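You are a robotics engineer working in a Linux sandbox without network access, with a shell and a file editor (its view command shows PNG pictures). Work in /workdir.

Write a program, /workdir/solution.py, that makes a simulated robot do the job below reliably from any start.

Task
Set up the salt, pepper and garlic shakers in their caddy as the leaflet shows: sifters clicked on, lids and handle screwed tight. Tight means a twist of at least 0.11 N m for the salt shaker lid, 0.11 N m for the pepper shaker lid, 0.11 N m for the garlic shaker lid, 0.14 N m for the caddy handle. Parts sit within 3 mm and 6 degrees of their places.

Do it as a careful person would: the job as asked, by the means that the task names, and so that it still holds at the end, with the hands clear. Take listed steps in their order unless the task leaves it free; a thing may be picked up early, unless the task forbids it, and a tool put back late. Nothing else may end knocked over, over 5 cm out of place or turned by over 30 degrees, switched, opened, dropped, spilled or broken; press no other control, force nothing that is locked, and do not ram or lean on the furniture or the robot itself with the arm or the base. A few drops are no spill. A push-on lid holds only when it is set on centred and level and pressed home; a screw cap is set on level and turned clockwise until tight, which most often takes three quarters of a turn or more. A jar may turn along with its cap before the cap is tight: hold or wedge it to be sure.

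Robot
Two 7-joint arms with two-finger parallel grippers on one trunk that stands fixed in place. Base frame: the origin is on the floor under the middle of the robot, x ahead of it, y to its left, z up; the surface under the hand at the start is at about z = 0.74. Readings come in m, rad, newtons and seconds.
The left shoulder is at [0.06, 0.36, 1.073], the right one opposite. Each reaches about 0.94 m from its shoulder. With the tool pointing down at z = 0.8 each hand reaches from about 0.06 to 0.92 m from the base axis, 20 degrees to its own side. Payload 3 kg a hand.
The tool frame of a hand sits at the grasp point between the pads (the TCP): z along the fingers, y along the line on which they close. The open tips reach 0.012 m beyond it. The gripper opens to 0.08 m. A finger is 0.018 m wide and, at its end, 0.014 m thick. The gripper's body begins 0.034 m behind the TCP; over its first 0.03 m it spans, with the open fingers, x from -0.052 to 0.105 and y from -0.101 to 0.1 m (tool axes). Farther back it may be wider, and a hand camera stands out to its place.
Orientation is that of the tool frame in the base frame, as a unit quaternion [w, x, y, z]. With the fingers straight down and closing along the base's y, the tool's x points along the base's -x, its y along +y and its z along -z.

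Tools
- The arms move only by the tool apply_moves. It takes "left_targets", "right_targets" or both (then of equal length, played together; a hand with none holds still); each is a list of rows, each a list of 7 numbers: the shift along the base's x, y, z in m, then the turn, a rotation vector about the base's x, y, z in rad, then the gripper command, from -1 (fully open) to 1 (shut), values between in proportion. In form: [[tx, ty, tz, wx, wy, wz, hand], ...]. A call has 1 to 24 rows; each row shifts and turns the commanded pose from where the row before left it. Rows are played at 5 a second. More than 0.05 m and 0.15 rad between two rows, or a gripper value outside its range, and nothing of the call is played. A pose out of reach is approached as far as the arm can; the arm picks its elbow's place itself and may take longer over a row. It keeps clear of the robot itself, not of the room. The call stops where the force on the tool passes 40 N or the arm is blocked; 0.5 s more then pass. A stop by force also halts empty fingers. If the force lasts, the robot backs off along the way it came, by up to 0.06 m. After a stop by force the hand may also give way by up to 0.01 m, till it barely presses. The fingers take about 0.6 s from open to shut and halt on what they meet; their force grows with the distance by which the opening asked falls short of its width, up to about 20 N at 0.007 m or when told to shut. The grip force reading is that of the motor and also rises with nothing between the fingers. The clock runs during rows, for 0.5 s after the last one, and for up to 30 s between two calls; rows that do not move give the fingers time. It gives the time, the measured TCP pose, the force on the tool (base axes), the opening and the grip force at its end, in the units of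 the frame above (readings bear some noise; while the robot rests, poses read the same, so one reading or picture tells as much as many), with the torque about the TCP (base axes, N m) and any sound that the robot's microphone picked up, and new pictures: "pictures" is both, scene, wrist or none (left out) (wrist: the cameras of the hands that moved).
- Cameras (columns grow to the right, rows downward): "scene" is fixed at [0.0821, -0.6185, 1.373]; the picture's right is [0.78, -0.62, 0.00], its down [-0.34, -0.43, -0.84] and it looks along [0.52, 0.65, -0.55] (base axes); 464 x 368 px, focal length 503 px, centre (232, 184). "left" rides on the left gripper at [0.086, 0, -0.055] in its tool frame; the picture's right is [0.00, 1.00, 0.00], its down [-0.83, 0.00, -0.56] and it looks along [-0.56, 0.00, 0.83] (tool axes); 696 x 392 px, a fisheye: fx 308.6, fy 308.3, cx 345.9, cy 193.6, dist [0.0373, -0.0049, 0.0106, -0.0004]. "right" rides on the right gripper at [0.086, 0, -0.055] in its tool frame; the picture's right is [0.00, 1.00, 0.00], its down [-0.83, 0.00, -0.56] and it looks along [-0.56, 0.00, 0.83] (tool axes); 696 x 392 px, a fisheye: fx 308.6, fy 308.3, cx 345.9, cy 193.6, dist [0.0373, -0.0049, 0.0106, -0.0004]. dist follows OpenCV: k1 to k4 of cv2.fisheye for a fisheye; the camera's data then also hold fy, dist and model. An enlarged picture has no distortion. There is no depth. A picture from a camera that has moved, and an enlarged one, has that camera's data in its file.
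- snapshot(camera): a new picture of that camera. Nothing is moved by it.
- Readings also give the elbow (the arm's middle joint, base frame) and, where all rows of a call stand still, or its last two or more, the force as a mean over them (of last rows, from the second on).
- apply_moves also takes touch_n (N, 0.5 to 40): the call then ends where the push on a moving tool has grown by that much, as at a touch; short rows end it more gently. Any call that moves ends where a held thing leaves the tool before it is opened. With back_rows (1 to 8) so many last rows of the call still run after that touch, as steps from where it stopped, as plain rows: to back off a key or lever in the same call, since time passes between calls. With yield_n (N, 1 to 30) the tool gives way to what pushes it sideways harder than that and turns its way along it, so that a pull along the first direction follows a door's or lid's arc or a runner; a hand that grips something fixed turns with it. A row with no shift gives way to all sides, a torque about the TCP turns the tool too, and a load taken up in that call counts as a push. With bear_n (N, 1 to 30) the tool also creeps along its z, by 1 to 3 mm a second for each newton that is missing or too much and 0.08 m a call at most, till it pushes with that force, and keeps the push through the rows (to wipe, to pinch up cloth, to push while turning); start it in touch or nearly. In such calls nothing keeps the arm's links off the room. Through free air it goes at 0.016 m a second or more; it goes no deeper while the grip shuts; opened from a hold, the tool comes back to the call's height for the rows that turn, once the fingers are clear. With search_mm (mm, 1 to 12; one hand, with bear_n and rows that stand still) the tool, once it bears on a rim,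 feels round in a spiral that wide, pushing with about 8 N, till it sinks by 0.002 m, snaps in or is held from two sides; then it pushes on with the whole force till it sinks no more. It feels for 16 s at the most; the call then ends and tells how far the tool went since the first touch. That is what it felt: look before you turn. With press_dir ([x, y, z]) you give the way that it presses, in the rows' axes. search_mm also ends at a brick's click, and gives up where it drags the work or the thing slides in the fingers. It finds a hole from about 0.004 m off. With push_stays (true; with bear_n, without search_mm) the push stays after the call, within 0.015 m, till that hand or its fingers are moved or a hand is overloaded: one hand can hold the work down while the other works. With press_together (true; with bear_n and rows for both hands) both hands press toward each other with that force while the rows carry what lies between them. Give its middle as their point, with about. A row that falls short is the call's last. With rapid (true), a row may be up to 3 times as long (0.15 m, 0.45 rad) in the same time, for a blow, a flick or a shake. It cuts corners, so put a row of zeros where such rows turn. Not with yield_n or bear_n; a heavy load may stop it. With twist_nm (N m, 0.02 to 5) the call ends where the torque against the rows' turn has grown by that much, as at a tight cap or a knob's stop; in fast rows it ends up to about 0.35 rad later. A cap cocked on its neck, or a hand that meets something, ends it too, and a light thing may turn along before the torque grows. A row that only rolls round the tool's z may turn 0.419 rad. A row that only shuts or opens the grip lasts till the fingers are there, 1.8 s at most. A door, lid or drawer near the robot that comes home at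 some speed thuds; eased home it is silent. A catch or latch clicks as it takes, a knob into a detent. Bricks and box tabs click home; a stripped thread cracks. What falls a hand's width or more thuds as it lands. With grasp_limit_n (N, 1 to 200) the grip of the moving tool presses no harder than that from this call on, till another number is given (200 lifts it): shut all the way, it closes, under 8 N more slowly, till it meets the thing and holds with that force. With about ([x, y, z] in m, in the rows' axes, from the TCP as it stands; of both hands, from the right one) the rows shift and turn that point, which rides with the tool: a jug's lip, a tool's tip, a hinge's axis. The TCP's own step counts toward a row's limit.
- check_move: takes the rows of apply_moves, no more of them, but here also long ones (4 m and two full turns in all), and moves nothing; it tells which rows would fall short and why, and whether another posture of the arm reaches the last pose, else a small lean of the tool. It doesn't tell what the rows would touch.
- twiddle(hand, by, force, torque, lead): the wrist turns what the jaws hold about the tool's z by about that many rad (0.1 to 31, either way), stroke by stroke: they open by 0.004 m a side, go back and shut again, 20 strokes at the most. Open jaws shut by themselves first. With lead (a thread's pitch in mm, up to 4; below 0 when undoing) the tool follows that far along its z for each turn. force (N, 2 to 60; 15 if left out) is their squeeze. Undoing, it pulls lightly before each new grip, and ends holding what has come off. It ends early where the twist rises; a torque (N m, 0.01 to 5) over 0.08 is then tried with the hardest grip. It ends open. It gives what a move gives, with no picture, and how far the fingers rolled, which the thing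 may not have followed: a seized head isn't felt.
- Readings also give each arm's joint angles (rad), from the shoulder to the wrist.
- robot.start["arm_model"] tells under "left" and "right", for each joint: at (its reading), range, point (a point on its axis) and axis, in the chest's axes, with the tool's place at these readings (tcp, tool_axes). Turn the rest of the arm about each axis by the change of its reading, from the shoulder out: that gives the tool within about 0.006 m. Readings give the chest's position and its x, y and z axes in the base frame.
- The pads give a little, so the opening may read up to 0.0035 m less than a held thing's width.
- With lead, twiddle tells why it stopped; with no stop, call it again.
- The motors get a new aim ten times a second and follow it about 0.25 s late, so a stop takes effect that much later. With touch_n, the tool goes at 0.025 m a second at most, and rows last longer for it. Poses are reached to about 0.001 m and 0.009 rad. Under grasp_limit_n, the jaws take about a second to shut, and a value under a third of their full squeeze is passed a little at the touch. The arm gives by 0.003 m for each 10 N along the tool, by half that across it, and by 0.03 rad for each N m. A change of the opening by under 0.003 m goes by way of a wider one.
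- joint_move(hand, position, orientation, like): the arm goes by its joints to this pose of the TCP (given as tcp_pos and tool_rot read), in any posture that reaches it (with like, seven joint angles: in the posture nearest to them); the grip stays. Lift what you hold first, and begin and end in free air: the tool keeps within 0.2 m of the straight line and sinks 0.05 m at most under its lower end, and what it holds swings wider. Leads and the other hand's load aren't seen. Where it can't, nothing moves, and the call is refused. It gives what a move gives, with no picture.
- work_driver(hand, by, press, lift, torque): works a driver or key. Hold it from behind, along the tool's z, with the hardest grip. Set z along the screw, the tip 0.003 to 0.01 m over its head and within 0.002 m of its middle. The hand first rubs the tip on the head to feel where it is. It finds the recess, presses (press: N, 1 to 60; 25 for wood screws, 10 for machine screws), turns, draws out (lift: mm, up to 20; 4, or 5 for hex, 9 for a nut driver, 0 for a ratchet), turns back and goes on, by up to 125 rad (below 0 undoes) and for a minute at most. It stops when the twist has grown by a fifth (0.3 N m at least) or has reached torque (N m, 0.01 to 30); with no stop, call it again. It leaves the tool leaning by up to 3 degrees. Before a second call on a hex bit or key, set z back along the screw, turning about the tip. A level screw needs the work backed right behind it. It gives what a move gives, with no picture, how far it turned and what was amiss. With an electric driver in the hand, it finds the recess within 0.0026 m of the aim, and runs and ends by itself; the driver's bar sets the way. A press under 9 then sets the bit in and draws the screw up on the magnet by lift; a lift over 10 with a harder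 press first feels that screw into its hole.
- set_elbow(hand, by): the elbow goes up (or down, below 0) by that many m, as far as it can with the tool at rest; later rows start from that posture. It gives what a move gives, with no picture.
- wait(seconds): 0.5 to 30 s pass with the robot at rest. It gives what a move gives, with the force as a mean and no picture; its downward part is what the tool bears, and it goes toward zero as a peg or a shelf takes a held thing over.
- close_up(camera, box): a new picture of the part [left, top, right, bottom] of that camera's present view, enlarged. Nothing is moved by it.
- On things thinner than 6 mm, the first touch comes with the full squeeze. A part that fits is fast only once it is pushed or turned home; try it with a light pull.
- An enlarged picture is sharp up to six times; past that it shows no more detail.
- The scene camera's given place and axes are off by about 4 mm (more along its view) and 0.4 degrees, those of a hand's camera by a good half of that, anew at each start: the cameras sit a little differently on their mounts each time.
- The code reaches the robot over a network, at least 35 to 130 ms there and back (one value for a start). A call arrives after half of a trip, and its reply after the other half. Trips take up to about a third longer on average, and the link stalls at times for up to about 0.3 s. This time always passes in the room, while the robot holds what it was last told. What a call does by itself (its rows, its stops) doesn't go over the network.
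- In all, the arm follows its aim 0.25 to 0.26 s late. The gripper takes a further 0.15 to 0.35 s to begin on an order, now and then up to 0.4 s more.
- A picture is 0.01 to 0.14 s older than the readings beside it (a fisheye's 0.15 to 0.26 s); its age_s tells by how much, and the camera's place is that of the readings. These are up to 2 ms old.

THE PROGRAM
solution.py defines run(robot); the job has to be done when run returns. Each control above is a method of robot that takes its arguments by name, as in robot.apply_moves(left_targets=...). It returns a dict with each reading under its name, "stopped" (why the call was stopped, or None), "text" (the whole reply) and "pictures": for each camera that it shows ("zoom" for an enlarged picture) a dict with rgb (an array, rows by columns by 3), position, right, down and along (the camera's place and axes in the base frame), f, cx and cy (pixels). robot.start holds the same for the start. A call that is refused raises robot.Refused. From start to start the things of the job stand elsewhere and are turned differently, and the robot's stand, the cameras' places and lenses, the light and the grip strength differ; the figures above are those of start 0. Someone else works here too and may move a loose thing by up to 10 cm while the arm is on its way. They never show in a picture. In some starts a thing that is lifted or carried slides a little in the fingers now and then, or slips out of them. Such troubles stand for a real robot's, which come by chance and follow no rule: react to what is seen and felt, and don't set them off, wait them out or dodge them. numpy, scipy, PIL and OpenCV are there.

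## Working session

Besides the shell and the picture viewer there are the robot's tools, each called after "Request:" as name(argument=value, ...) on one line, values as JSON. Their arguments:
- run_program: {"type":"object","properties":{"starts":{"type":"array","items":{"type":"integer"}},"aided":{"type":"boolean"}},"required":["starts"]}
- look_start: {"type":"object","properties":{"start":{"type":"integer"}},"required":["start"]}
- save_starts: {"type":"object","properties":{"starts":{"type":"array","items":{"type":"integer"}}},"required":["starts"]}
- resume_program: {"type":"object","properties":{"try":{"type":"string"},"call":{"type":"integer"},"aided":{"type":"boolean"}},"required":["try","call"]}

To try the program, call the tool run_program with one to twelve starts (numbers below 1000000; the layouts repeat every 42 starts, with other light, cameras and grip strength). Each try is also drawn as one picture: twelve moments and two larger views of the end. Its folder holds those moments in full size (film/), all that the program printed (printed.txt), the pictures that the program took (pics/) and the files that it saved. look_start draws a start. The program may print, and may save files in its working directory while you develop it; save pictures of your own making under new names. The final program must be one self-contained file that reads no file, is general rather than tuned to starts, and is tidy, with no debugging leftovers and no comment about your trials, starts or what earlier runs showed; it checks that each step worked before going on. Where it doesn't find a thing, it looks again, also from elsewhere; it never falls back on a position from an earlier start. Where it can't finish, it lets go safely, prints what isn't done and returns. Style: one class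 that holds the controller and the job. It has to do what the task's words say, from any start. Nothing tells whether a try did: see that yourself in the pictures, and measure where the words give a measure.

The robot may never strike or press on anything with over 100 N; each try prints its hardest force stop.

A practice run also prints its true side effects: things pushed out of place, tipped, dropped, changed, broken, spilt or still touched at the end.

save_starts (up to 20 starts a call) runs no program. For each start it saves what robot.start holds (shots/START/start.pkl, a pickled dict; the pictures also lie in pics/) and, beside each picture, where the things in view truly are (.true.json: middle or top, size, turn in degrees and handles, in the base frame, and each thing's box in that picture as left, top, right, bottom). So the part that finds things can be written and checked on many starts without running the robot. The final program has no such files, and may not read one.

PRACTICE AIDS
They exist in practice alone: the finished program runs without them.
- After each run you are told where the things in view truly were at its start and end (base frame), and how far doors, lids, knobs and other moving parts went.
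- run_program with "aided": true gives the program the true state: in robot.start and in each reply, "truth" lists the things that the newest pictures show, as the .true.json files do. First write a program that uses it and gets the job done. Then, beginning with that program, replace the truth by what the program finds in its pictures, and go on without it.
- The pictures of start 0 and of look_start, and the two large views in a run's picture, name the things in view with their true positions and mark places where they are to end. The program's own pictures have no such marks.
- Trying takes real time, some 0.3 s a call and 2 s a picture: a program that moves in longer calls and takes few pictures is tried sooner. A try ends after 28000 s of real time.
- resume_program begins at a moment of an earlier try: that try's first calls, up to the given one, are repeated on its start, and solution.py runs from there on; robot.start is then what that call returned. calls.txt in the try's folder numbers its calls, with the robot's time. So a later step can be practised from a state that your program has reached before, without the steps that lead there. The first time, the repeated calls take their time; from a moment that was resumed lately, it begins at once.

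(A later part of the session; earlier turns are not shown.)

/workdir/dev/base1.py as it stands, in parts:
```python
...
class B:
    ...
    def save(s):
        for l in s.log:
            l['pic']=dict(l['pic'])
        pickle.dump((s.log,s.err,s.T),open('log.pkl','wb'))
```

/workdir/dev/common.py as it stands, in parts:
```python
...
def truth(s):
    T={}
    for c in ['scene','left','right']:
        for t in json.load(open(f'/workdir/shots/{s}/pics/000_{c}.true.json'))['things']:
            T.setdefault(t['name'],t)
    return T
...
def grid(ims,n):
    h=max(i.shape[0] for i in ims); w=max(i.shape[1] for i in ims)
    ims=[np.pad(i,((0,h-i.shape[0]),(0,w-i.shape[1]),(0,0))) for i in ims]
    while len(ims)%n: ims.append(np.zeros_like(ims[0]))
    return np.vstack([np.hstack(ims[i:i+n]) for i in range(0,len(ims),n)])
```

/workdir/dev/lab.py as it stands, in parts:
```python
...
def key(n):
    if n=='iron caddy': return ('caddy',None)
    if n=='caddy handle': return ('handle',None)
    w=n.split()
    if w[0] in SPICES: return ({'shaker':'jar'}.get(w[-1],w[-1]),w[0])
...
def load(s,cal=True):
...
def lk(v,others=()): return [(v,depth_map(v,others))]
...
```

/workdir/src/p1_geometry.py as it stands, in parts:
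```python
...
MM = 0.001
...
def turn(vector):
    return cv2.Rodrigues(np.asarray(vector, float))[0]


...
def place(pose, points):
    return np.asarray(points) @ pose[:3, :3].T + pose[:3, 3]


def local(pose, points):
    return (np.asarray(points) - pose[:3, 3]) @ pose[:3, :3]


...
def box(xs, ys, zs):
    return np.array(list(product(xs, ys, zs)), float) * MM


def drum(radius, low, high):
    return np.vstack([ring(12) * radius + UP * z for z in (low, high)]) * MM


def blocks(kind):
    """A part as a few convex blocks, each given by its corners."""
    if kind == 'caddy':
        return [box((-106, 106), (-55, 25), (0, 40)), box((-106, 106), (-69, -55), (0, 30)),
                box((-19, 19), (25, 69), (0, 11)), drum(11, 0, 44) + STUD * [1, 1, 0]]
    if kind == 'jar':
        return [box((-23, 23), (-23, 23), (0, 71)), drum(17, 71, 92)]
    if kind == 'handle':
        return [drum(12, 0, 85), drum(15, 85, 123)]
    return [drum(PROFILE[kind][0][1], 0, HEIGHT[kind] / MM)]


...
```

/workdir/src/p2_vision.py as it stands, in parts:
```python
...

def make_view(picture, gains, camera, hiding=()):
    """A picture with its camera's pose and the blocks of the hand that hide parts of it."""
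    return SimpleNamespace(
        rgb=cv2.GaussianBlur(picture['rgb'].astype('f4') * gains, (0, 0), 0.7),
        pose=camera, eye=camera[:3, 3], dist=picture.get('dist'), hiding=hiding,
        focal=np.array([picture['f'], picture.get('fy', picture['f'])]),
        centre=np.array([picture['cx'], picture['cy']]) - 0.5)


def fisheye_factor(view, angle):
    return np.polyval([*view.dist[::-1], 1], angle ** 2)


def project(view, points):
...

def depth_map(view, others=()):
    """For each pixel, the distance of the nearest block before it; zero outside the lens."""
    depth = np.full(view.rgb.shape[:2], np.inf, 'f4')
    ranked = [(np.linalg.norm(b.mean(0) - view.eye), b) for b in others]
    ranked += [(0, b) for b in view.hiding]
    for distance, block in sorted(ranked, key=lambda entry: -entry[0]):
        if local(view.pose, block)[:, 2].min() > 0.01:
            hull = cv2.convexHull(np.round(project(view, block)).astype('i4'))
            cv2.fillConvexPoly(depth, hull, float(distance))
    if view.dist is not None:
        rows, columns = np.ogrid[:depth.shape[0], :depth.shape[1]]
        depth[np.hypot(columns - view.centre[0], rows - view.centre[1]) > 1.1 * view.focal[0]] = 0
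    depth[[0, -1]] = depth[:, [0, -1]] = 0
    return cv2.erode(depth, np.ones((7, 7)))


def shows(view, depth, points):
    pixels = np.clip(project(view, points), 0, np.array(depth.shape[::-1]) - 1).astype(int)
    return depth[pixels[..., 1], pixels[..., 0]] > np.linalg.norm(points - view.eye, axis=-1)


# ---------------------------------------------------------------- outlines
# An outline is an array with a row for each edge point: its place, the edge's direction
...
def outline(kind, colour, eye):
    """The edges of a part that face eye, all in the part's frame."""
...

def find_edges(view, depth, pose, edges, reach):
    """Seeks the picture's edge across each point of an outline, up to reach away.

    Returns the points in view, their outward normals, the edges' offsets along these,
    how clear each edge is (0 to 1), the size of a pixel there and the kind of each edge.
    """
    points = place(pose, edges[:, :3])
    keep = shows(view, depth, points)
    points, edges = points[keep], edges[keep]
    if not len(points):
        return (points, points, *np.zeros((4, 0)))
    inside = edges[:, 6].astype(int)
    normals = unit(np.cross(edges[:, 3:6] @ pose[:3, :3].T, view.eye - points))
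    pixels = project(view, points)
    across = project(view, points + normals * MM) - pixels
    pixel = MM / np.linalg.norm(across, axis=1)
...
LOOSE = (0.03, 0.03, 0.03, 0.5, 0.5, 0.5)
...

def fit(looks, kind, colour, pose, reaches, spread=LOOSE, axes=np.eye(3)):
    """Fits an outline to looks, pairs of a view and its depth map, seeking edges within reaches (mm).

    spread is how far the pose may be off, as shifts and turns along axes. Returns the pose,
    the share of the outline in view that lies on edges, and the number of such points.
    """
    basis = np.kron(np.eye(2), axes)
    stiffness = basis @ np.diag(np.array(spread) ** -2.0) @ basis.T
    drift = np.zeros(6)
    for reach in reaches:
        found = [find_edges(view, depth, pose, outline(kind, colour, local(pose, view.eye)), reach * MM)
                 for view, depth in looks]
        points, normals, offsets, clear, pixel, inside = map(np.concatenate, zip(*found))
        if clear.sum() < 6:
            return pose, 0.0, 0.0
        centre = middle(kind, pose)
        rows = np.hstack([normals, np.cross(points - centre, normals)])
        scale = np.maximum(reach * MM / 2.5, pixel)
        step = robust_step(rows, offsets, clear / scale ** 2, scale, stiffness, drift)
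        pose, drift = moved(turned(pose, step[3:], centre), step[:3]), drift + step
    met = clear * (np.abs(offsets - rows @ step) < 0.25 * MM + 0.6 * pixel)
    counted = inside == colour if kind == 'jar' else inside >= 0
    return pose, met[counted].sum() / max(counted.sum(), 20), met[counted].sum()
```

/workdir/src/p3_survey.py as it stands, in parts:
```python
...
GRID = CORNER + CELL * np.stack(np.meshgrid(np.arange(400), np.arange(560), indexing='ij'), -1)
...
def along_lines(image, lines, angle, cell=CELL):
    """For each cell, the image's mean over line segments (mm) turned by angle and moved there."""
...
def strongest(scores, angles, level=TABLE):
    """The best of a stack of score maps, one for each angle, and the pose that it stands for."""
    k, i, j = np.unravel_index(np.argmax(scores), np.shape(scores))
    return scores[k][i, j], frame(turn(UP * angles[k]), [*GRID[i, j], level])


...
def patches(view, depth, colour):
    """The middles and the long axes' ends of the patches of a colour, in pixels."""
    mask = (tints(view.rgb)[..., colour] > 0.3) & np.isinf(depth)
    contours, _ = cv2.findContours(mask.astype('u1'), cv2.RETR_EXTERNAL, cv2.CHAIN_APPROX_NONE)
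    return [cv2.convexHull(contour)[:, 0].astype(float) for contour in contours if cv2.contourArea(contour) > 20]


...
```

```bash
cd /workdir && cat src/p3_survey.py && cat dev/lab.py dev/common.py dev/base1.py
```

```text
# ---------------------------------------------------------------- the table from above

CELL = 0.0025
CORNER = np.array([0.15, -0.7])
GRID = CORNER + CELL * np.stack(np.meshgrid(np.arange(400), np.arange(560), indexing='ij'), -1)


def cells(points):
    return np.clip(np.round((points[..., :2] - CORNER) / CELL).astype(int), 0, np.array(GRID.shape[:2]) - 1)


def from_above(looks, images, z, stride=1):
    """Each look's image laid onto the plane at height z, and how far each cell of it can be trusted."""
    grid = GRID[::stride, ::stride]
    points = np.dstack([grid, np.full(grid.shape[:2], z)])
    layers, weights = [], []
    for (view, depth), image in zip(looks, images):
        layers.append(sample(image, project(view, points)))
        weights.append(shows(view, depth, points) * unit(view.eye - points)[..., 2] ** 3)
    return np.array(layers), np.array(weights, 'f4')


def blend(layers, weights):
    return (layers * weights).sum(0) / (weights.sum(0) + 0.02)


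def along_lines(image, lines, angle, cell=CELL):
    """For each cell, the image's mean over line segments (mm) turned by angle and moved there."""
    points = np.vstack([np.linspace(a, b, int(np.linalg.norm(np.subtract(a, b))) + 1) for a, b in lines])
    steps = np.round(points @ turn(UP * angle)[:2, :2].T * MM / cell).astype(int)
    half = np.abs(steps).max(0)
    kernel = np.zeros(2 * half + 1, 'f4')
    np.add.at(kernel, tuple((steps + half).T), 1 / len(steps))
    return cv2.filter2D(image.astype('f4'), -1, kernel, borderType=cv2.BORDER_CONSTANT)


def strongest(scores, angles, level=TABLE):
    """The best of a stack of score maps, one for each angle, and the pose that it stands for."""
    k, i, j = np.unravel_index(np.argmax(scores), np.shape(scores))
    return scores[k][i, j], frame(turn(UP * angles[k]), [*GRID[i, j], level])


def find_leaflet(looks):
    """The leaflet's blocks, from the line on which its white sheet meets the table."""
    white = []
    for view, _ in looks:
        a, b, light = chroma(view.rgb)
        white.append(((np.hypot(a, b) < 0.15) & (light > np.median(light) - 0.5)).astype('f4'))
    paper = blend(*from_above(looks, white, TABLE))
    angles = np.radians(np.arange(-30, 31, 1.5))
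    sheet = [((x, -205), (x, 205)) for x in (4, 10)]
    around = [((x, -205), (x, 205)) for x in (-4, -10)] + [((4, y), (12, y)) for y in range(-260, 261) if abs(y) > 230]
    score, pose = strongest([along_lines(paper, sheet, a) - along_lines(paper, around, a) for a in angles], angles)
    if score < 0.3:
        return []
    return [place(pose, box((x - 5, x + 10), (-218, 218), (0, (x + 10) * 1.4 + 5))) for x in range(0, 200, 10)]


def find_boards(looks):
    """The blocks of the two boards and of the rails at their far ends."""
    layers, weights = from_above(looks, [chroma(view.rgb)[2] for view, _ in looks], TABLE + 0.009)
    slopes = np.array([np.gradient(layer) for layer in layers])
    angles = np.radians(np.arange(-24, 25, 1.5))
    sharp = []
    for angle in angles:
        turned_slopes = np.einsum('ab,vahw->bvhw', turn(UP * angle)[:2, :2].astype('f4'), slopes)
        ridge = np.abs(turned_slopes) - np.abs(turned_slopes[::-1])
        sharp.append([blend(np.clip(part / 0.05, 0, 1), weights) for part in ridge])
    found, free = [], np.ones(GRID.shape[:2])
    for half in (100, 65):
        scores = [(along_lines(across, [((x, -half), (x, half)) for x in (-135, 135)], angle) * half / 135
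                   + along_lines(along, [((-135, y), (135, y)) for y in (-half, half)], angle)) / (1 + half / 135) * free
                  for angle, (across, along) in zip(angles, sharp)]
        score, pose = strongest(scores, angles)
        if score > 0.3:
            found += [place(pose, box((-137, 137), (-half - 2, half + 2), (0, 9))),
                      place(pose, box((120, 139), (-half - 2, half + 2), (0, 39)))]
            free = np.linalg.norm(GRID - pose[:2, 3], axis=2) > 0.2
    return found


def cloth_heights(looks):
    """How high the towel and the shirt may reach over each cell, carved from their silhouettes."""
    masks = []
    for view, _ in looks:
        a, b, _ = chroma(view.rgb)
        cloth = ((a < -0.15) & (np.abs(b) < 0.16)) | ((a > 0.31) & (b < -0.42))
        cloth = cv2.morphologyEx(cv2.medianBlur(cloth.astype('u1'), 3), cv2.MORPH_CLOSE, np.ones((7, 7)))
        masks.append(cloth.astype('f4'))
    heights, solid = 0, True
    for z in np.arange(0.005, 0.11, 0.01):
        solid = solid & (blend(*from_above(looks, masks, TABLE + z, 2)) > (0.5 if z < 0.01 else 0.8))
        if z < 0.01:
            _, labels, stats, _ = cv2.connectedComponentsWithStats(solid.astype('u1'))
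            solid &= stats[labels, cv2.CC_STAT_AREA] * (2 * CELL) ** 2 > 0.002
        heights = heights + 0.01 * solid
    return TABLE + np.kron(heights, np.ones((2, 2)))


# ---------------------------------------------------------------- finding parts

def patches(view, depth, colour):
    """The middles and the long axes' ends of the patches of a colour, in pixels."""
    mask = (tints(view.rgb)[..., colour] > 0.3) & np.isinf(depth)
    contours, _ = cv2.findContours(mask.astype('u1'), cv2.RETR_EXTERNAL, cv2.CHAIN_APPROX_NONE)
    return [cv2.convexHull(contour)[:, 0].astype(float) for contour in contours if cv2.contourArea(contour) > 20]


def footprint(view, hull, z):
    """The middle, long direction, length and width of a patch that lies at height z."""
    centre, size, degrees = cv2.minAreaRect((on_level(view, hull, z)[:, :2] / MM).astype('f4'))
    angle = np.radians(degrees + 90 * (size[1] > size[0]))
    return np.array([*centre, z / MM]) * MM, angle, max(size) * MM, min(size) * MM


def through(pose, point, target):
    """The pose, shifted so that its own point comes to lie at target."""
    return moved(pose, target - place(pose, point))


def colour_seeds(view, depth, kind, colour):
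    """Rough poses of a part, one or more for each patch of its colour."""
    seeds = []
    if kind == 'caddy':
        for spice in SPICES:
            tag = np.array([POCKET[spice][0] / MM, *np.add(TAG.low, TAG.high) / 2]) * MM
            for hull in patches(view, depth, COLOUR[spice]):
                centre, angle, length, _ = footprint(view, hull, TABLE + tag[2])
                if 0.045 < length < 0.08:
                    seeds += [through(frame(turn(UP * (angle + flip))), tag, centre) for flip in (0, np.pi)]
        return seeds
    for hull in patches(view, depth, colour):
        if kind == 'jar':
            band = np.array([0, -LABEL.plane, (LABEL.band + LABEL.top) / 2]) * MM
            for pitch in np.radians([0, -25, 20, -90, 90, 180]):
                lying = resting(kind, frame(turn([pitch, 0, 0])), TABLE + 0.003)
                centre, angle, length, width = footprint(view, hull, place(lying, band)[2])
                for flip in (0, np.pi):
                    pose = through(frame(turn(UP * (angle + flip))) @ lying, band, centre)
                    if 0.022 < length < 0.06 and width < 0.03 and local(pose, view.eye)[1] < -0.03:
                        seeds.append(pose)
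        else:
            centre, _, length, width = footprint(view, hull, TABLE + 0.004 + HEIGHT[kind] * 0.6)
            if 0.025 < length < 0.085 and width > 0.014:
                seeds.append(through(np.eye(4), UP * HEIGHT[kind] * 0.6, centre))
    return seeds


def brownness(view):
    """How much each pixel looks like the handle's dark wood beside the table's."""
    a, b, light = chroma(view.rgb)
    size = 2 * int(view.focal[0] / 10) + 1
    around = cv2.medianBlur(np.clip(light * 45, 0, 255).astype('u1'), size) / 45
    warm = np.clip((a - 0.12) / 0.08, 0, 1) * np.clip((0.7 - a) / 0.1, 0, 1) * np.clip((-b - 0.08) / 0.08, 0, 1)
    return (warm * np.clip((around - light) / 0.6 + (a + b + 0.06) / 0.25, 0, 1)).astype('f4')


def handle_seeds(looks, count=4):
    """Rough poses of the handle: brown columns and brown bars on the table."""
    images = [brownness(view) for view, _ in looks]
    levels = [blend(*from_above(looks, images, TABLE + z, 2)) for z in np.arange(0.018, 0.12, 0.02)]
    angles = np.arange(12) * np.pi / 12
    ridge = lambda image: image - cv2.blur(image, (11, 11))
    scores = [np.mean([ridge(level) for level in levels], 0)]
    scores += [along_lines(ridge(levels[0]), [((-50, 0), (50, 0))], angle, 2 * CELL) for angle in angles]
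    seeds = []
    for stack in (np.array(scores[:1]), np.array(scores[1:])):
        for _ in range(count):
            k, i, j = np.unravel_index(stack.argmax(), stack.shape)
            spot = np.array([*GRID[2 * i, 2 * j], TABLE + 0.002])
            stack[:, max(i - 5, 0):i + 6, max(j - 5, 0):j + 6] = -1
            if len(stack) == 1:
                seeds.append(frame(position=spot))
                continue
            for flip, shift in product((0, np.pi), (0.048, 0.06, 0.072)):
                pose = frame(turn(UP * (angles[k] + flip)) @ turn([0, np.pi / 2, 0]))
                seeds.append(through(pose, UP * shift, spot + UP * 0.013))
    return seeds

from common import *
import time
np.set_printoptions(precision=4,suppress=True,linewidth=200)
for f in sorted(glob.glob('/workdir/src/p[123]*.py')): exec(compile(open(f).read(),f,'exec'))
S=[0,2,10,11,16,19,23,25,30,34,35,41]
def key(n):
    if n=='iron caddy': return ('caddy',None)
    if n=='caddy handle': return ('handle',None)
    w=n.split()
    if w[0] in SPICES: return ({'shaker':'jar'}.get(w[-1],w[-1]),w[0])
def col(k): return COLOUR.get(k[1],DARK)
def caddy_truth(T): t=T['iron caddy']; return frame(turn(UP*np.radians(t['yaw'])),[*t['centre'][:2],TABLE])
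def load(s,cal=True):
    log,err,T=pickle.load(open(f'/workdir/runs/008_start{s}/log.pkl','rb'))
    M={}
    for h in SIDE:
        P=[l['pic'] for l in log if l['hand']==h and l['tag']=='survey']; g=white_balance(P)
        V=[make_view(p,g,MOUNT) for p in P]
        X,q,n=fit([(v,depth_map(v)) for v in V],'pads',None,np.eye(4),(5,4,3,2,1,.7,.5,.5),[.002]*3+[.002]*3)
        M[h]=(np.linalg.inv(X)@MOUNT,q,X)
        for l in log:
            if l['hand']==h: l['view']=make_view(l['pic'],g,l['tool']@M[h][0],[place(l['tool'],b) for b in gripper_blocks(l['opening'])[:5]])
    return log,T,M
def lk(v,others=()): return [(v,depth_map(v,others))]
def overlay(view,kind,colour,pose,im=None,c=(255,255,0),k=1):
    im=np.clip(view.rgb,0,255).astype('u1') if im is None else im
    if im.shape[0]!=view.rgb.shape[0]*k: im=cv2.resize(im,None,fx=k,fy=k,interpolation=cv2.INTER_CUBIC)
    e=outline(kind,colour,local(pose,view.pose[:3,3]))
    for u in project(view,place(pose,e[:,:3])): cv2.circle(im,tuple(int(x) for x in np.round(((u+.5)*k-.5)*16)),16,c,-1,cv2.LINE_AA,4)
    return im
def show_fit(view,kind,colour,P,reach=1.5e-3,size=450,pad=1.25,others=()):
    im=np.clip(255*(np.clip(view.rgb,0,255)/255)**.8,0,255).astype('u1')
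    u=project(view,place(P,np.vstack(blocks(kind)))); c=(u.min(0)+u.max(0))/2; r=(u.max(0)-u.min(0)).max()/2*pad; k=size/2/r
    im=cv2.warpAffine(im,np.float32([[k,0,size/2-k*c[0]],[0,k,size/2-k*c[1]]]),(size,size),flags=cv2.INTER_CUBIC)
    pts,N,o,cl,px,ins=find_edges(view,depth_map(view,others),P,outline(kind,colour,local(P,view.eye)),reach)
    pt=lambda X: tuple(int(x) for x in np.round(((project(view,X)-c)*k+size/2)*16))
    for p,n,d,w in zip(pts,N,o,cl):
        cv2.circle(im,pt(p),20,(255,255,0) if w>.5 else (255,0,255),-1,cv2.LINE_AA,4)
        if w>.5: cv2.line(im,pt(p),pt(p+n*d*3),(0,0,0),1,cv2.LINE_AA,4)
    return im
import json,pickle,glob,numpy as np,cv2
def truth(s):
    T={}
    for c in ['scene','left','right']:
        for t in json.load(open(f'/workdir/shots/{s}/pics/000_{c}.true.json'))['things']:
            T.setdefault(t['name'],t)
    return T
def start(s): return pickle.load(open(f'/workdir/shots/{s}/start.pkl','rb'))
def save(n,rgb): cv2.imwrite('/workdir/v/'+n,rgb[...,::-1])
def grid(ims,n):
    h=max(i.shape[0] for i in ims); w=max(i.shape[1] for i in ims)
    ims=[np.pad(i,((0,h-i.shape[0]),(0,w-i.shape[1]),(0,0))) for i in ims]
    while len(ims)%n: ims.append(np.zeros_like(ims[0]))
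    return np.vstack([np.hstack(ims[i:i+n]) for i in range(0,len(ims),n)])
import numpy as np, pickle, cv2, time
from scipy.spatial.transform import Rotation as Rot
np.set_printoptions(precision=4,suppress=True,linewidth=200)
HANDS=('left','right'); SIDE={'left':1,'right':-1}
DOWN=np.diag([-1.,1,-1])
def Rz(a): return Rot.from_rotvec([0,0,a]).as_matrix()
def Rv(v): return Rot.from_rotvec(v).as_matrix()
def frame(R,p):
    T=np.eye(4); T[:3,:3]=R; T[:3,3]=p; return T
def wrap(a): return (a+np.pi)%(2*np.pi)-np.pi
def swing(a,b):
    c=np.cross(a,b); s=np.linalg.norm(c); return c/max(s,1e-12)*np.arctan2(s,a@b)
def G(w): return 1-2*w/0.08
CAMP=np.array([0.086,0,-0.055]); CAMZ=np.array([-0.5628,0,0.8267])
def tool(p,yaw=0,lean=0): return frame(Rz(yaw)@DOWN@Rv([0,lean,0]),p)
def lookpose(target,dist,yaw,lean):
    R=Rz(yaw)@DOWN@Rv([0,lean,0]); return frame(R,np.array(target)-R@CAMZ*dist-R@CAMP)
def stretch(h,T):
    d=T[:3,3]-0.207*T[:3,2]-[0.06,0.36*SIDE[h],1.073]; a=d@T[:3,2]
    return np.hypot(np.sqrt(d@d-a*a)-0.088,a)
def azim(h,p): return np.arctan2(p[1]-0.36*SIDE[h],p[0]-0.06)
class B:
    def __init__(s,robot):
        s.r=robot; s.last=robot.start; s.grip={'left':-1,'right':-1}; s.log=[]; s.T={}; s.err=[]
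        s.note(robot.start); s.aim={h:s.pose(h) for h in HANDS}; s.f=open('log.txt','w'); s.fish=dict(robot.start['pictures'])
    def p(s,*a): print(*a,file=s.f,flush=True)
    def note(s,r):
        if 'left_tcp_pos' in r: s.last=r
        for t in r.get('truth') or []: s.T[t['name']]=t
        return r
    def pose(s,h):
        q=s.last[h+'_tool_rot']; return frame(Rot.from_quat([q[1],q[2],q[3],q[0]]).as_matrix(),s.last[h+'_tcp_pos'])
    def split(s,h,T):
        v=swing(np.array([0,0,-1.]),T[:3,2]); Y=Rv(-v)@T[:3,:3]@DOWN
        mid=azim(h,T[:3,3])-0.6*SIDE[h]
        return np.r_[T[:3,3],v,mid+wrap(np.arctan2(Y[1,0],Y[0,0])-mid)]
    def path(s,h,A,Bp,step):
        a,b=s.split(h,A),s.split(h,Bp); d=b-a
        n=int(max(1,np.ceil(np.linalg.norm(d[:3])/step),np.ceil(np.linalg.norm(d[3:])/0.13)))
        return [frame(Rv(x[3:6])@Rz(x[6])@DOWN,x[:3]) for x in a+d*np.arange(1,n+1)[:,None]/n]
    def rows(s,h,poses):
        out=[]; A=s.aim[h]
        for T in poses:
            out.append([*map(float,T[:3,3]-A[:3,3]),*map(float,Rot.from_matrix(T[:3,:3]@A[:3,:3].T).as_rotvec()),float(s.grip[h])]); A=T
        return out
    def go(s,h,*way,g=None,step=0.045,rest=0,**kw):
        if g is not None: s.grip[h]=g
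        P=[]; A=s.aim[h]
        for W in way: P+=s.path(h,A,W,step); A=W
        P+=[A]*rest
        while P:
            part,P=P[:24],P[24:]
            r=s.note(s.r.apply_moves(**{h+'_targets':s.rows(h,part)},**kw))
            if r['stopped']: s.aim[h]=s.pose(h); return r
            s.aim[h]=part[-1]
        M=s.pose(h); s.err.append((h,s.aim[h],M,r[h+'_joint angles']))
        return r
    def both(s,L,R,**kw):
        P={h:s.path(h,s.aim[h],T,0.045) for h,T in zip(HANDS,(L,R))}; n=max(map(len,P.values()))+1
        P={h:p+[p[-1]]*(n-len(p)) for h,p in P.items()}
        for i in range(0,n,24):
            r=s.note(s.r.apply_moves(**{h+'_targets':s.rows(h,P[h][i:i+24]) for h in HANDS},**(kw if i+24>=n else {})))
            for h in HANDS: s.aim[h]=P[h][i:i+24][-1]
        return r
    def up(s,h,z):
        T=s.aim[h].copy(); T[2,3]=z; return T
    def keep(s,tag,h,pic,r): s.log.append(dict(tag=tag,hand=h,pic=pic,tool=s.pose(h),opening=s.last[h+'_opening'],truth=r.get('truth')))
    def zoom(s,h,box,tag=''):
        r=s.note(s.r.close_up(camera=h,box=[int(b) for b in box])); s.keep(tag,h,r['pictures']['zoom'],r); return r['pictures']['zoom']
    def zoomat(s,h,c,rad,tag):
        T=s.pose(h); Y=T[:3,:3].T@(np.array(c)-T[:3,3])-CAMP; Y=np.array([Y[1],Y@[-0.8267,0,-0.5628],Y@CAMZ]); d=np.linalg.norm(Y)
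        th=np.arccos(Y[2]/d); uv=Y[:2]/max(np.hypot(*Y[:2]),1e-9)*th*308.6+[346,194]; r=min(195,308.6*np.arctan(rad/d))
        uv=np.clip(uv,r,[696-r,392-r]); return s.zoom(h,[*(uv-r),*(uv+r)],tag)
    def show(s,h,tag,r,names=()):
        extra=[l[:70] for l in r['text'].split('\n') if not (l.startswith(('left_','right_','chest','time_s','stopped')) or 'joints allow' in l)]
        s.p(f"[{r['time_s']:.0f}] {tag}:",r[h+'_tcp_pos'],'F',r[h+'_force'],'M',r[h+'_ft_torque'],'w',r[h+'_opening'],'|',(r['stopped'] or '')[:60],*extra,*[f"{s.T[n]['centre']} y{s.T[n]['yaw']:.0f} t{s.T[n]['tilt']}" for n in names if n in s.T])
    def save(s):
        for l in s.log:
            l['pic']=dict(l['pic'])
        pickle.dump((s.log,s.err,s.T),open('log.pkl','wb'))
```

```bash
cd /workdir && cat solution.py | head -80 && ls runs | head -50 && ls start0/pics
```

```text
import numpy as np, pickle, cv2, time
from scipy.spatial.transform import Rotation as Rot
np.set_printoptions(precision=4,suppress=True,linewidth=200)
HANDS=('left','right'); SIDE={'left':1,'right':-1}
DOWN=np.diag([-1.,1,-1])
def Rz(a): return Rot.from_rotvec([0,0,a]).as_matrix()
def Rv(v): return Rot.from_rotvec(v).as_matrix()
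def frame(R,p):
    T=np.eye(4); T[:3,:3]=R; T[:3,3]=p; return T
def wrap(a): return (a+np.pi)%(2*np.pi)-np.pi
def swing(a,b):
    c=np.cross(a,b); s=np.linalg.norm(c); return c/max(s,1e-12)*np.arctan2(s,a@b)
def G(w): return 1-2*w/0.08
CAMP=np.array([0.086,0,-0.055]); CAMZ=np.array([-0.5628,0,0.8267])
def tool(p,yaw=0,lean=0): return frame(Rz(yaw)@DOWN@Rv([0,lean,0]),p)
def lookpose(target,dist,yaw,lean):
    R=Rz(yaw)@DOWN@Rv([0,lean,0]); return frame(R,np.array(target)-R@CAMZ*dist-R@CAMP)
def stretch(h,T):
    d=T[:3,3]-0.207*T[:3,2]-[0.06,0.36*SIDE[h],1.073]; a=d@T[:3,2]
    return np.hypot(np.sqrt(d@d-a*a)-0.088,a)
def azim(h,p): return np.arctan2(p[1]-0.36*SIDE[h],p[0]-0.06)
class B:
    def __init__(s,robot):
        s.r=robot; s.last=robot.start; s.grip={'left':-1,'right':-1}; s.log=[]; s.T={}; s.err=[]
        s.note(robot.start); s.aim={h:s.pose(h) for h in HANDS}; s.f=open('log.txt','w'); s.fish=dict(robot.start['pictures'])
    def p(s,*a): print(*a,file=s.f,flush=True)
    def note(s,r):
        if 'left_tcp_pos' in r: s.last=r
        for t in r.get('truth') or []: s.T[t['name']]=t
        return r
    def pose(s,h):
        q=s.last[h+'_tool_rot']; return frame(Rot.from_quat([q[1],q[2],q[3],q[0]]).as_matrix(),s.last[h+'_tcp_pos'])
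    def split(s,h,T):
        v=swing(np.array([0,0,-1.]),T[:3,2]); Y=Rv(-v)@T[:3,:3]@DOWN
        mid=azim(h,T[:3,3])-0.6*SIDE[h]
        return np.r_[T[:3,3],v,mid+wrap(np.arctan2(Y[1,0],Y[0,0])-mid)]
    def path(s,h,A,Bp,step):
        a,b=s.split(h,A),s.split(h,Bp); d=b-a
        n=int(max(1,np.ceil(np.linalg.norm(d[:3])/step),np.ceil(np.linalg.norm(d[3:])/0.13)))
        return [frame(Rv(x[3:6])@Rz(x[6])@DOWN,x[:3]) for x in a+d*np.arange(1,n+1)[:,None]/n]
    def rows(s,h,poses):
        out=[]; A=s.aim[h]
        for T in poses:
            out.append([*map(float,T[:3,3]-A[:3,3]),*map(float,Rot.from_matrix(T[:3,:3]@A[:3,:3].T).as_rotvec()),float(s.grip[h])]); A=T
        return out
    def go(s,h,*way,g=None,step=0.045,rest=0,**kw):
        if g is not None: s.grip[h]=g
        P=[]; A=s.aim[h]
        for W in way: P+=s.path(h,A,W,step); A=W
        P+=[A]*rest
        while P:
            part,P=P[:24],P[24:]
            r=s.note(s.r.apply_moves(**{h+'_targets':s.rows(h,part)},**kw))
            if r['stopped']: s.aim[h]=s.pose(h); return r
            s.aim[h]=part[-1]
        M=s.pose(h); s.err.append((h,s.aim[h],M,r[h+'_joint angles']))
        return r
    def both(s,L,R,**kw):
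        P={h:s.path(h,s.aim[h],T,0.045) for h,T in zip(HANDS,(L,R))}; n=max(map(len,P.values()))+1
        P={h:p+[p[-1]]*(n-len(p)) for h,p in P.items()}
        for i in range(0,n,24):
            r=s.note(s.r.apply_moves(**{h+'_targets':s.rows(h,P[h][i:i+24]) for h in HANDS},**(kw if i+24>=n else {})))
            for h in HANDS: s.aim[h]=P[h][i:i+24][-1]
        return r
    def up(s,h,z):
        T=s.aim[h].copy(); T[2,3]=z; return T
    def keep(s,tag,h,pic,r): s.log.append(dict(tag=tag,hand=h,pic=pic,tool=s.pose(h),opening=s.last[h+'_opening'],truth=r.get('truth')))
    def zoom(s,h,box,tag=''):
        r=s.note(s.r.close_up(camera=h,box=[int(b) for b in box])); s.keep(tag,h,r['pictures']['zoom'],r); return r['pictures']['zoom']
    def zoomat(s,h,c,rad,tag):
        T=s.pose(h); Y=T[:3,:3].T@(np.array(c)-T[:3,3])-CAMP; Y=np.array([Y[1],Y@[-0.8267,0,-0.5628],Y@CAMZ]); d=np.linalg.norm(Y)
        th=np.arccos(Y[2]/d); uv=Y[:2]/max(np.hypot(*Y[:2]),1e-9)*th*308.6+[346,194]; r=min(195,308.6*np.arctan(rad/d))
        uv=np.clip(uv,r,[696-r,392-r]); return s.zoom(h,[*(uv-r),*(uv+r)],tag)
    def show(s,h,tag,r,names=()):
        extra=[l[:70] for l in r['text'].split('\n') if not (l.startswith(('left_','right_','chest','time_s','stopped')) or 'joints allow' in l)]
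        s.p(f"[{r['time_s']:.0f}] {tag}:",r[h+'_tcp_pos'],'F',r[h+'_force'],'M',r[h+'_ft_torque'],'w',r[h+'_opening'],'|',(r['stopped'] or '')[:60],*extra,*[f"{s.T[n]['centre']} y{s.T[n]['yaw']:.0f} t{s.T[n]['tilt']}" for n in names if n in s.T])
    def save(s):
        for l in s.log:
            l['pic']=dict(l['pic'])
        pickle.dump((s.log,s.err,s.T),open('log.pkl','wb'))
002_start1
005_start1
006_start0
007_start24
007_start66
008_start0
008_start10
008_start11
008_start16
008_start19
008_start2
008_start23
008_start25
008_start30
008_start34
008_start35
008_start41
000_left.json
000_left.png
000_right.json
000_right.png
000_scene.json
000_scene.png
```

View /workdir/start0/pics/000_scene.png

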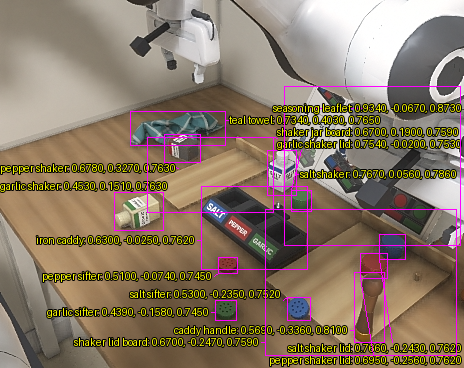

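```bash
cd /workdir/dev && cat > t16.py <<'E'
from lab import *
for s in range(42):
    T=truth(s)
    out=[]
    for n,t in T.items():
        k=key(n)
        if k: out.append(f"{n.replace(' shaker','').replace('iron ','').replace('caddy handle','handle').replace('garlic','G').replace('pepper','P').replace('salt','S').replace(' sifter','s').replace(' lid','l')}({t['centre'][0]*100:.0f},{t['centre'][1]*100:.0f}"+(f",t{t['tilt']:.0f}" if t.get('tilt',0)>3 else '')+(f",y{t['yaw']:.0f}" if k[0]=='caddy' else '')+")")
    print(s,' '.join(sorted(out)))
print(truth(0).keys())
E
python t16.py
```

```text
0 G(45,15,t90) Gl(75,-2) Gs(44,-16) P(68,33,t90) Pl(70,-26) Ps(51,-7) S(77,6) Sl(77,-24) Ss(53,-24,t27) caddy(63,-2,y-90) handle(57,-34)
1 G(51,5) Gl(83,-24) Gs(52,-6) P(76,20) Pl(57,-24) Ps(75,9) S(66,39,t90) Sl(75,-24) Ss(76,-7) caddy(63,4,y-91) handle(62,-37,t89)
2 G(61,28,t12) Gl(80,5) Gs(55,-35) P(50,-2) Pl(76,-10) Ps(76,-3) S(72,33,t87) Sl(70,-32) Ss(66,-20) caddy(64,0,y-89) handle(49,-10)
3 G(49,27) Gl(77,-8,t16) Gs(51,5) P(76,29) Pl(52,-4) Ps(66,-14) S(47,14) Sl(55,-27) Ss(63,-29) caddy(64,5,y-91) handle(39,-19)
4 G(75,35) Gl(65,-26) Gs(66,-12) P(76,10,t90) Pl(76,-11) Ps(57,-21,t17) S(70,20) Sl(83,1) Ss(79,-2) caddy(63,2,y6) handle(57,-10)
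5 G(58,20) Gl(42,-4) Gs(58,-21) P(66,40) Pl(74,-14) Ps(45,21) S(47,30) Sl(45,-14) Ss(72,18) caddy(66,6,y-8) handle(65,-8)
6 G(50,3) Gl(46,-21) Gs(76,6) P(74,23) Pl(42,-28) Ps(77,-26) S(54,19) Sl(62,-28) Ss(59,-39) caddy(64,-1,y88) handle(72,-16)
7 G(69,35,t13) Gl(78,6) Gs(60,-13) P(59,18) Pl(75,-6) Ps(69,-21) S(52,30) Sl(77,-22) Ss(75,12) caddy(63,2,y-90) handle(49,-13)
8 G(55,16) Gl(73,-10) Gs(82,4) P(66,26) Pl(52,-14) Ps(57,3) S(82,17) Sl(65,-20) Ss(72,-24) caddy(68,8,y-90) handle(81,-6)
9 G(61,13) Gl(69,-38) Gs(74,-32) P(79,24) Pl(50,-5) Ps(50,-12) S(57,24,t17) Sl(79,-15) Ss(90,-33) caddy(63,-7,y-94) handle(52,-25)
10 G(52,21,t15) Gl(65,-7) Gs(52,-24) P(78,7) Pl(47,-13) Ps(76,-30,t25) S(63,20) Sl(76,-4) Ss(65,-21) caddy(58,7,y179) handle(64,-37,t89)
11 G(69,33) Gl(65,-11) Gs(56,-22) P(81,24) Pl(92,-18) Ps(58,-9,t30) S(83,10) Sl(81,-2) Ss(63,-20) caddy(58,9,y-156) handle(72,-5)
12 G(60,44,t90) Gl(52,-20,t19) Gs(75,6) P(78,15) Pl(72,-18) Ps(47,16) S(56,30) Sl(50,4) Ss(74,-2) caddy(63,8,y-90) handle(68,-10)
13 G(77,10) Gl(59,-15) Gs(76,-2) P(60,37,t14) Pl(78,-17) Ps(52,12) S(48,24) Sl(49,-22) Ss(50,6) caddy(63,8,y-90) handle(70,-18)
14 G(48,12) Gl(83,-20) Gs(57,-5) P(60,34) Pl(78,-4) Ps(67,-19) S(53,32) Sl(50,21) Ss(42,-10) caddy(62,13,y-95) handle(68,-11)
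15 G(39,26) Gl(53,-11,t18) Gs(63,-9,t24) P(49,20) Pl(73,10) Ps(47,-20) S(61,22) Sl(69,-26) Ss(77,-4) caddy(56,6,y176) handle(67,-19)
16 G(80,14,t15) Gl(71,-25) Gs(81,-15) P(82,29) Pl(79,-4) Ps(86,3) S(75,27) Sl(89,-5) Ss(80,6) caddy(64,4,y75) handle(62,-19)
17 G(77,26) Gl(89,-26) Gs(63,-20) P(82,2) Pl(55,-15) Ps(55,0) S(56,9) Sl(69,-20) Ss(69,-28) caddy(68,3,y-90) handle(80,-6)
18 G(76,24,t16) Gl(48,17) Gs(64,-8) P(78,13) Pl(51,6) Ps(86,-14) S(67,37) Sl(78,6) Ss(41,-7) caddy(62,14,y-90) handle(64,-17)
19 G(67,26) Gl(64,-23) Gs(79,-1) P(64,42,t90) Pl(48,11) Ps(52,-2) S(75,38,t19) Sl(52,-11) Ss(80,18) caddy(64,13,y179) handle(73,2)
20 G(65,18) Gl(74,-1) Gs(66,-34) P(66,32,t90) Pl(59,-35) Ps(51,-0) S(79,8) Sl(64,-24) Ss(81,1) caddy(63,-0,y-93) handle(51,-20)
21 G(77,13) Gl(76,-20) Gs(62,-12) P(59,26) Pl(52,-15,t15) Ps(74,-14) S(75,6) Sl(77,-28) Ss(56,-22) caddy(55,6,y11) handle(63,-26)
22 G(54,18) Gl(75,-18) Gs(82,1) P(81,16,t90) Pl(77,10) Ps(62,-16) S(78,30) Sl(58,-22,t24) Ss(56,-4) caddy(68,9,y-94) handle(75,-30)
23 G(48,20) Gl(61,-10) Gs(52,13) P(80,12) Pl(69,-14) Ps(74,-3) S(70,44,t15) Sl(50,5) Ss(78,-14) caddy(67,13,y90) handle(51,-7)
24 G(72,34) Gl(56,-28) Gs(57,-13) P(77,10) Pl(76,-9,t17) Ps(74,-1) S(47,8) Sl(62,-28) Ss(50,-4) caddy(63,2,y-90) handle(76,-22)
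25 G(57,19) Gl(60,-21) Gs(71,-19) P(49,9) Pl(80,2) Ps(51,-11) S(66,29) Sl(60,-31,t15) Ss(83,-23) caddy(63,2,y-90) handle(46,-19,t89)
26 G(50,-6) Gl(79,1) Gs(61,-32) P(74,22,t16) Pl(72,-32) Ps(81,-6) S(57,14) Sl(54,-32) Ss(80,-15) caddy(64,-6,y-97) handle(64,-39)
27 G(81,4) Gl(72,-6) Gs(59,-12) P(47,20) Pl(73,-19) Ps(64,-16) S(79,13) Sl(59,-24,t21) Ss(74,-25,t23) caddy(63,8,y2) handle(66,-8)
28 G(85,32,t13) Gl(85,-28) Gs(67,-13) P(74,28) Pl(61,-14) Ps(60,14) S(55,19,t90) Sl(89,6) Ss(88,-18) caddy(68,2,y-3) handle(53,-23)
29 G(69,29,t11) Gl(64,-25) Gs(76,-4) P(76,6) Pl(60,-35) Ps(70,-34) S(68,14) Sl(47,-30) Ss(51,-12) caddy(63,-2,y-90) handle(71,-27)
30 G(44,33) Gl(76,6) Gs(63,-11) P(63,47,t90) Pl(56,-5) Ps(78,15) S(58,25,t31) Sl(72,-4) Ss(65,-20) caddy(63,12,y-90) handle(49,-10)
31 G(75,16,t13) Gl(67,-6) Gs(72,-22) P(78,3) Pl(76,-5) Ps(84,-26) S(57,28) Sl(52,-14,t14) Ss(63,-28) caddy(55,8,y178) handle(47,-30)
32 G(59,36) Gl(58,-24,t18) Gs(83,-20) P(80,34) Pl(59,-2) Ps(83,10) S(66,36) Sl(62,-11) Ss(81,-13) caddy(67,11,y-176) handle(70,-18)
33 G(64,21) Gl(88,-4) Gs(67,-34) P(83,13) Pl(62,-5) Ps(76,-34) S(78,30) Sl(61,-19) Ss(80,-28) caddy(73,-2,y-90) handle(69,-26)
34 G(61,11,t90) Gl(65,-28) Gs(82,-18) P(64,34,t14) Pl(73,-30) Ps(54,9) S(79,30) Sl(54,-8) Ss(57,-1) caddy(75,2,y7) handle(79,-12)
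35 G(71,18) Gl(87,-26) Gs(60,-5) P(78,13) Pl(75,-36,t20) Ps(87,-34) S(76,34,t90) Sl(77,-29) Ss(75,-14,t30) caddy(76,-1,y0) handle(82,-12)
36 G(80,11) Gl(78,-30) Gs(49,-26) P(85,20) Pl(59,-7) Ps(59,2) S(89,-8) Sl(72,-39) Ss(61,-20) caddy(75,-6,y-95) handle(68,-26)
37 G(75,6) Gl(67,-27) Gs(76,-17) P(66,35) Pl(40,-16) Ps(62,-18) S(65,4) Sl(74,-5) Ss(83,-30) caddy(48,5,y175) handle(80,0)
38 G(53,18) Gl(59,-23) Gs(79,0) P(82,12) Pl(74,-24) Ps(56,7) S(72,37,t15) Sl(73,-14) Ss(76,-6) caddy(68,8,y-90) handle(56,-10)
39 G(57,19) Gl(74,-10) Gs(75,8) P(67,34,t16) Pl(51,-11) Ps(58,-26) S(57,30) Sl(74,0) Ss(63,-18) caddy(63,4,y-90) handle(89,-20)
40 G(81,19) Gl(68,-24) Gs(47,-21) P(77,8) Pl(65,-39) Ps(81,-15) S(73,28,t90) Sl(55,-13) Ss(77,-33) caddy(68,-8,y-90) handle(48,-28)
41 G(57,27,t18) Gl(78,-28) Gs(53,-4) P(60,16) Pl(57,-15,t14) Ps(85,6) S(83,-8) Sl(52,-23) Ss(53,5) caddy(71,-1,y83) handle(64,-42,t89)
dict_keys(['iron caddy', 'salt shaker', 'pepper shaker', 'garlic shaker', 'salt sifter', 'salt shaker lid', 'pepper sifter', 'pepper shaker lid', 'garlic sifter', 'garlic shaker lid', 'caddy handle', 'shaker jar board', 'shaker lid board', 'teal towel', 'orange t-shirt', 'seasoning leaflet'])
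```

```bash
cd /workdir && cp -r src src_old && python - <<'E'
import re
p='src/p1_geometry.py'; s=open(p).read()
s=s.replace("from scipy.spatial.transform import Rotation","from scipy.spatial import ConvexHull\nfrom scipy.spatial.transform import Rotation")
s=s.replace("drum(17, 71, 92)","drum(16, 71, 92)")
s+='''

def solids(convex):
    """The planes that bound a list of convex blocks, and the row at which each block's begin."""
    far_below = box((0, 1), (0, 1), (-9001, -9000))
    planes = [np.unique(ConvexHull(block).equations.round(6), axis=0) for block in convex or [far_below]]
    return SimpleNamespace(planes=np.vstack(planes), starts=np.cumsum([0] + [len(p) for p in planes[:-1]]))


NOTHING = solids([])


def gaps(others, points):
    """How far each point lies outside each of the solids."""
    return np.maximum.reduceat(points @ others.planes[:, :3].T + others.planes[:, 3], others.starts, -1)


def hidden(others, eye, points):
    """Which points lie behind one of the solids, or within a millimetre of that."""
    near, far = (p @ others.planes[:, :3].T + others.planes[:, 3] - MM for p in (eye, points))
    crossing = near / (near - far + 1e-12)
    enter = np.maximum.reduceat(np.where(near > 0, np.where(far > 0, 1, crossing), 0), others.starts, -1)
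    leave = np.minimum.reduceat(np.where((near <= 0) & (far > 0), crossing, 1), others.starts, -1)
    return (enter < leave).any(-1)
'''
open(p,'w').write(s)

p='src/p2_vision.py'; s=open(p).read()
a=s.index("def make_view"); b=s.index("def fisheye_factor")
s=s[:a]+'''def make_view(picture, gains, camera, hand_blocks=()):
    """A picture with its camera's pose and a mask of what neither the hand nor the lens's rim hides."""
    view = SimpleNamespace(
        rgb=cv2.GaussianBlur(picture['rgb'].astype('f4') * gains, (0, 0), 0.7),
        pose=camera, eye=camera[:3, 3], dist=picture.get('dist'),
        focal=np.array([picture['f'], picture.get('fy', picture['f'])]),
        centre=np.array([picture['cx'], picture['cy']]) - 0.5)
    mask = np.ones(view.rgb.shape[:2], 'u1')
    for block in hand_blocks:
        if local(camera, block)[:, 2].min() > 0.01:
            cv2.fillConvexPoly(mask, cv2.convexHull(np.round(project(view, block)).astype('i4')), 0)
    if view.dist is not None:
        rows, columns = np.ogrid[:mask.shape[0], :mask.shape[1]]
        mask[np.hypot(columns - view.centre[0], rows - view.centre[1]) > 1.1 * view.focal[0]] = 0
    mask[[0, -1]] = mask[:, [0, -1]] = 0
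    view.mask = cv2.erode(mask, np.ones((7, 7))) > 0
    return view


'''+s[b:]
a=s.index("def depth_map"); b=s.index("# ---------------------------------------------------------------- outlines")
s=s[:a]+'''def shows(view, points):
    pixels = np.clip(project(view, points), 0, np.array(view.mask.shape[::-1]) - 1).astype(int)
    return view.mask[pixels[..., 1], pixels[..., 0]]


'''+s[b:]
s=s.replace("def find_edges(view, depth, pose, edges, reach):","def find_edges(view, others, pose, edges, reach):")
s=s.replace("keep = shows(view, depth, points)","keep = shows(view, points) & ~hidden(others, view.eye, points)")
s=s.replace("def fit(looks, kind, colour, pose, reaches, spread=LOOSE, axes=np.eye(3)):","def fit(views, kind, colour, pose, reaches, others=NOTHING, spread=LOOSE, axes=np.eye(3)):")
s=s.replace("Fits an outline to looks, pairs of a view and its depth map, seeking edges within reaches (mm).","Fits a part's outline to views, seeking edges within each of reaches (mm) in turn.")
s=s.replace("find_edges(view, depth, pose, outline(kind, colour, local(pose, view.eye)), reach * MM)\n                 for view, depth in looks]","find_edges(view, others, pose, outline(kind, colour, local(pose, view.eye)), reach * MM)\n                 for view in views]")
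open(p,'w').write(s)

p='src/p3_survey.py'; s=open(p).read()
s=s.replace("for (view, depth), image in zip(looks, images)","for view, image in zip(looks, images)").replace("shows(view, depth, points)","shows(view, points)")
s=s.replace("for view, _ in looks","for view in looks").replace("looks","views").replace("Each look's","Each view's")
s=s.replace("def patches(view, depth, colour)","def patches(view, colour)").replace("np.isinf(depth)","view.mask").replace("view, depth, ","view, ")
s=s.replace("    return [place(pose, box((x - 5, x + 10), (-218, 218), (0, (x + 10) * 1.4 + 5))) for x in range(0, 200, 10)]",
 "    wedge = [(x, y, z) for x, z in ((-2, 0), (133, 266), (200, 266), (200, 0)) for y in (-215, 215)]\n    return [place(pose, np.array(wedge) * MM)]")
a=s.index("    found, free = []"); b=s.index("def cloth_heights")
s=s[:a]+'''    slabs, rails, free = [], [], 1
    for half in (100, 65):
        scores = [free * (along_lines(across, [((x, -half), (x, half)) for x in (-135, 135)], angle) * half
                          + along_lines(along, [((-135, y), (135, y)) for y in (-half, half)], angle) * 135)
                  for angle, (across, along) in zip(angles, sharp)]
        score, pose = strongest(scores, angles)
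        if score > 0.3 * (135 + half):
            slabs.append(place(pose, box((-135, 135), (-half, half), (0, 9))))
            rails.append(place(pose, box((122, 136), (-half, half), (0, 39))))
            if half == 100:
                rails.append(place(pose, drum(4, 0, 19) + [0.075, -0.072, 0]))
            free = np.linalg.norm(GRID - pose[:2, 3], axis=2) > 0.2
    return slabs, rails


'''+s[b:]
open(p,'w').write(s)

p='dev/lab.py'; s=open(p).read()
s=s.replace("[(v,depth_map(v)) for v in V]","V").replace(",.5,.5),[.002]",",.5,.5),spread=[.002]")
s=s.replace("def lk(v,others=()): return [(v,depth_map(v,others))]\n","")
s=s.replace("others=()):","others=NOTHING):").replace("depth_map(view,others)","others")
open(p,'w').write(s)
E
cd dev && cat > t17.py <<'E'
from lab import *
ims=[]
for s in [0,2,19,30,34,35]:
    log,T,M=load(s)
    for l in log:
        k=key(l['tag']) if isinstance(l['tag'],str) and l['tag'] in T else None
        if k and k[0]=='jar' and T[l['tag']]['tilt']>60:
            ims.append(cv2.resize(np.clip(l['view'].rgb,0,255).astype('u1'),(330,330),interpolation=cv2.INTER_AREA))
print(len(ims),set(l['tag'] for l in log))
save('a.png',grid(ims,5))
E
python t17.py
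```

```text
14 {'caddy', 'garlic shaker lid', 'pepper shaker', 'caddy handle', 'salt shaker lid', 'pepper sifter', 'salt sifter', 'pepper shaker lid', 'salt shaker', 'survey', 'garlic sifter', 'garlic shaker'}
```

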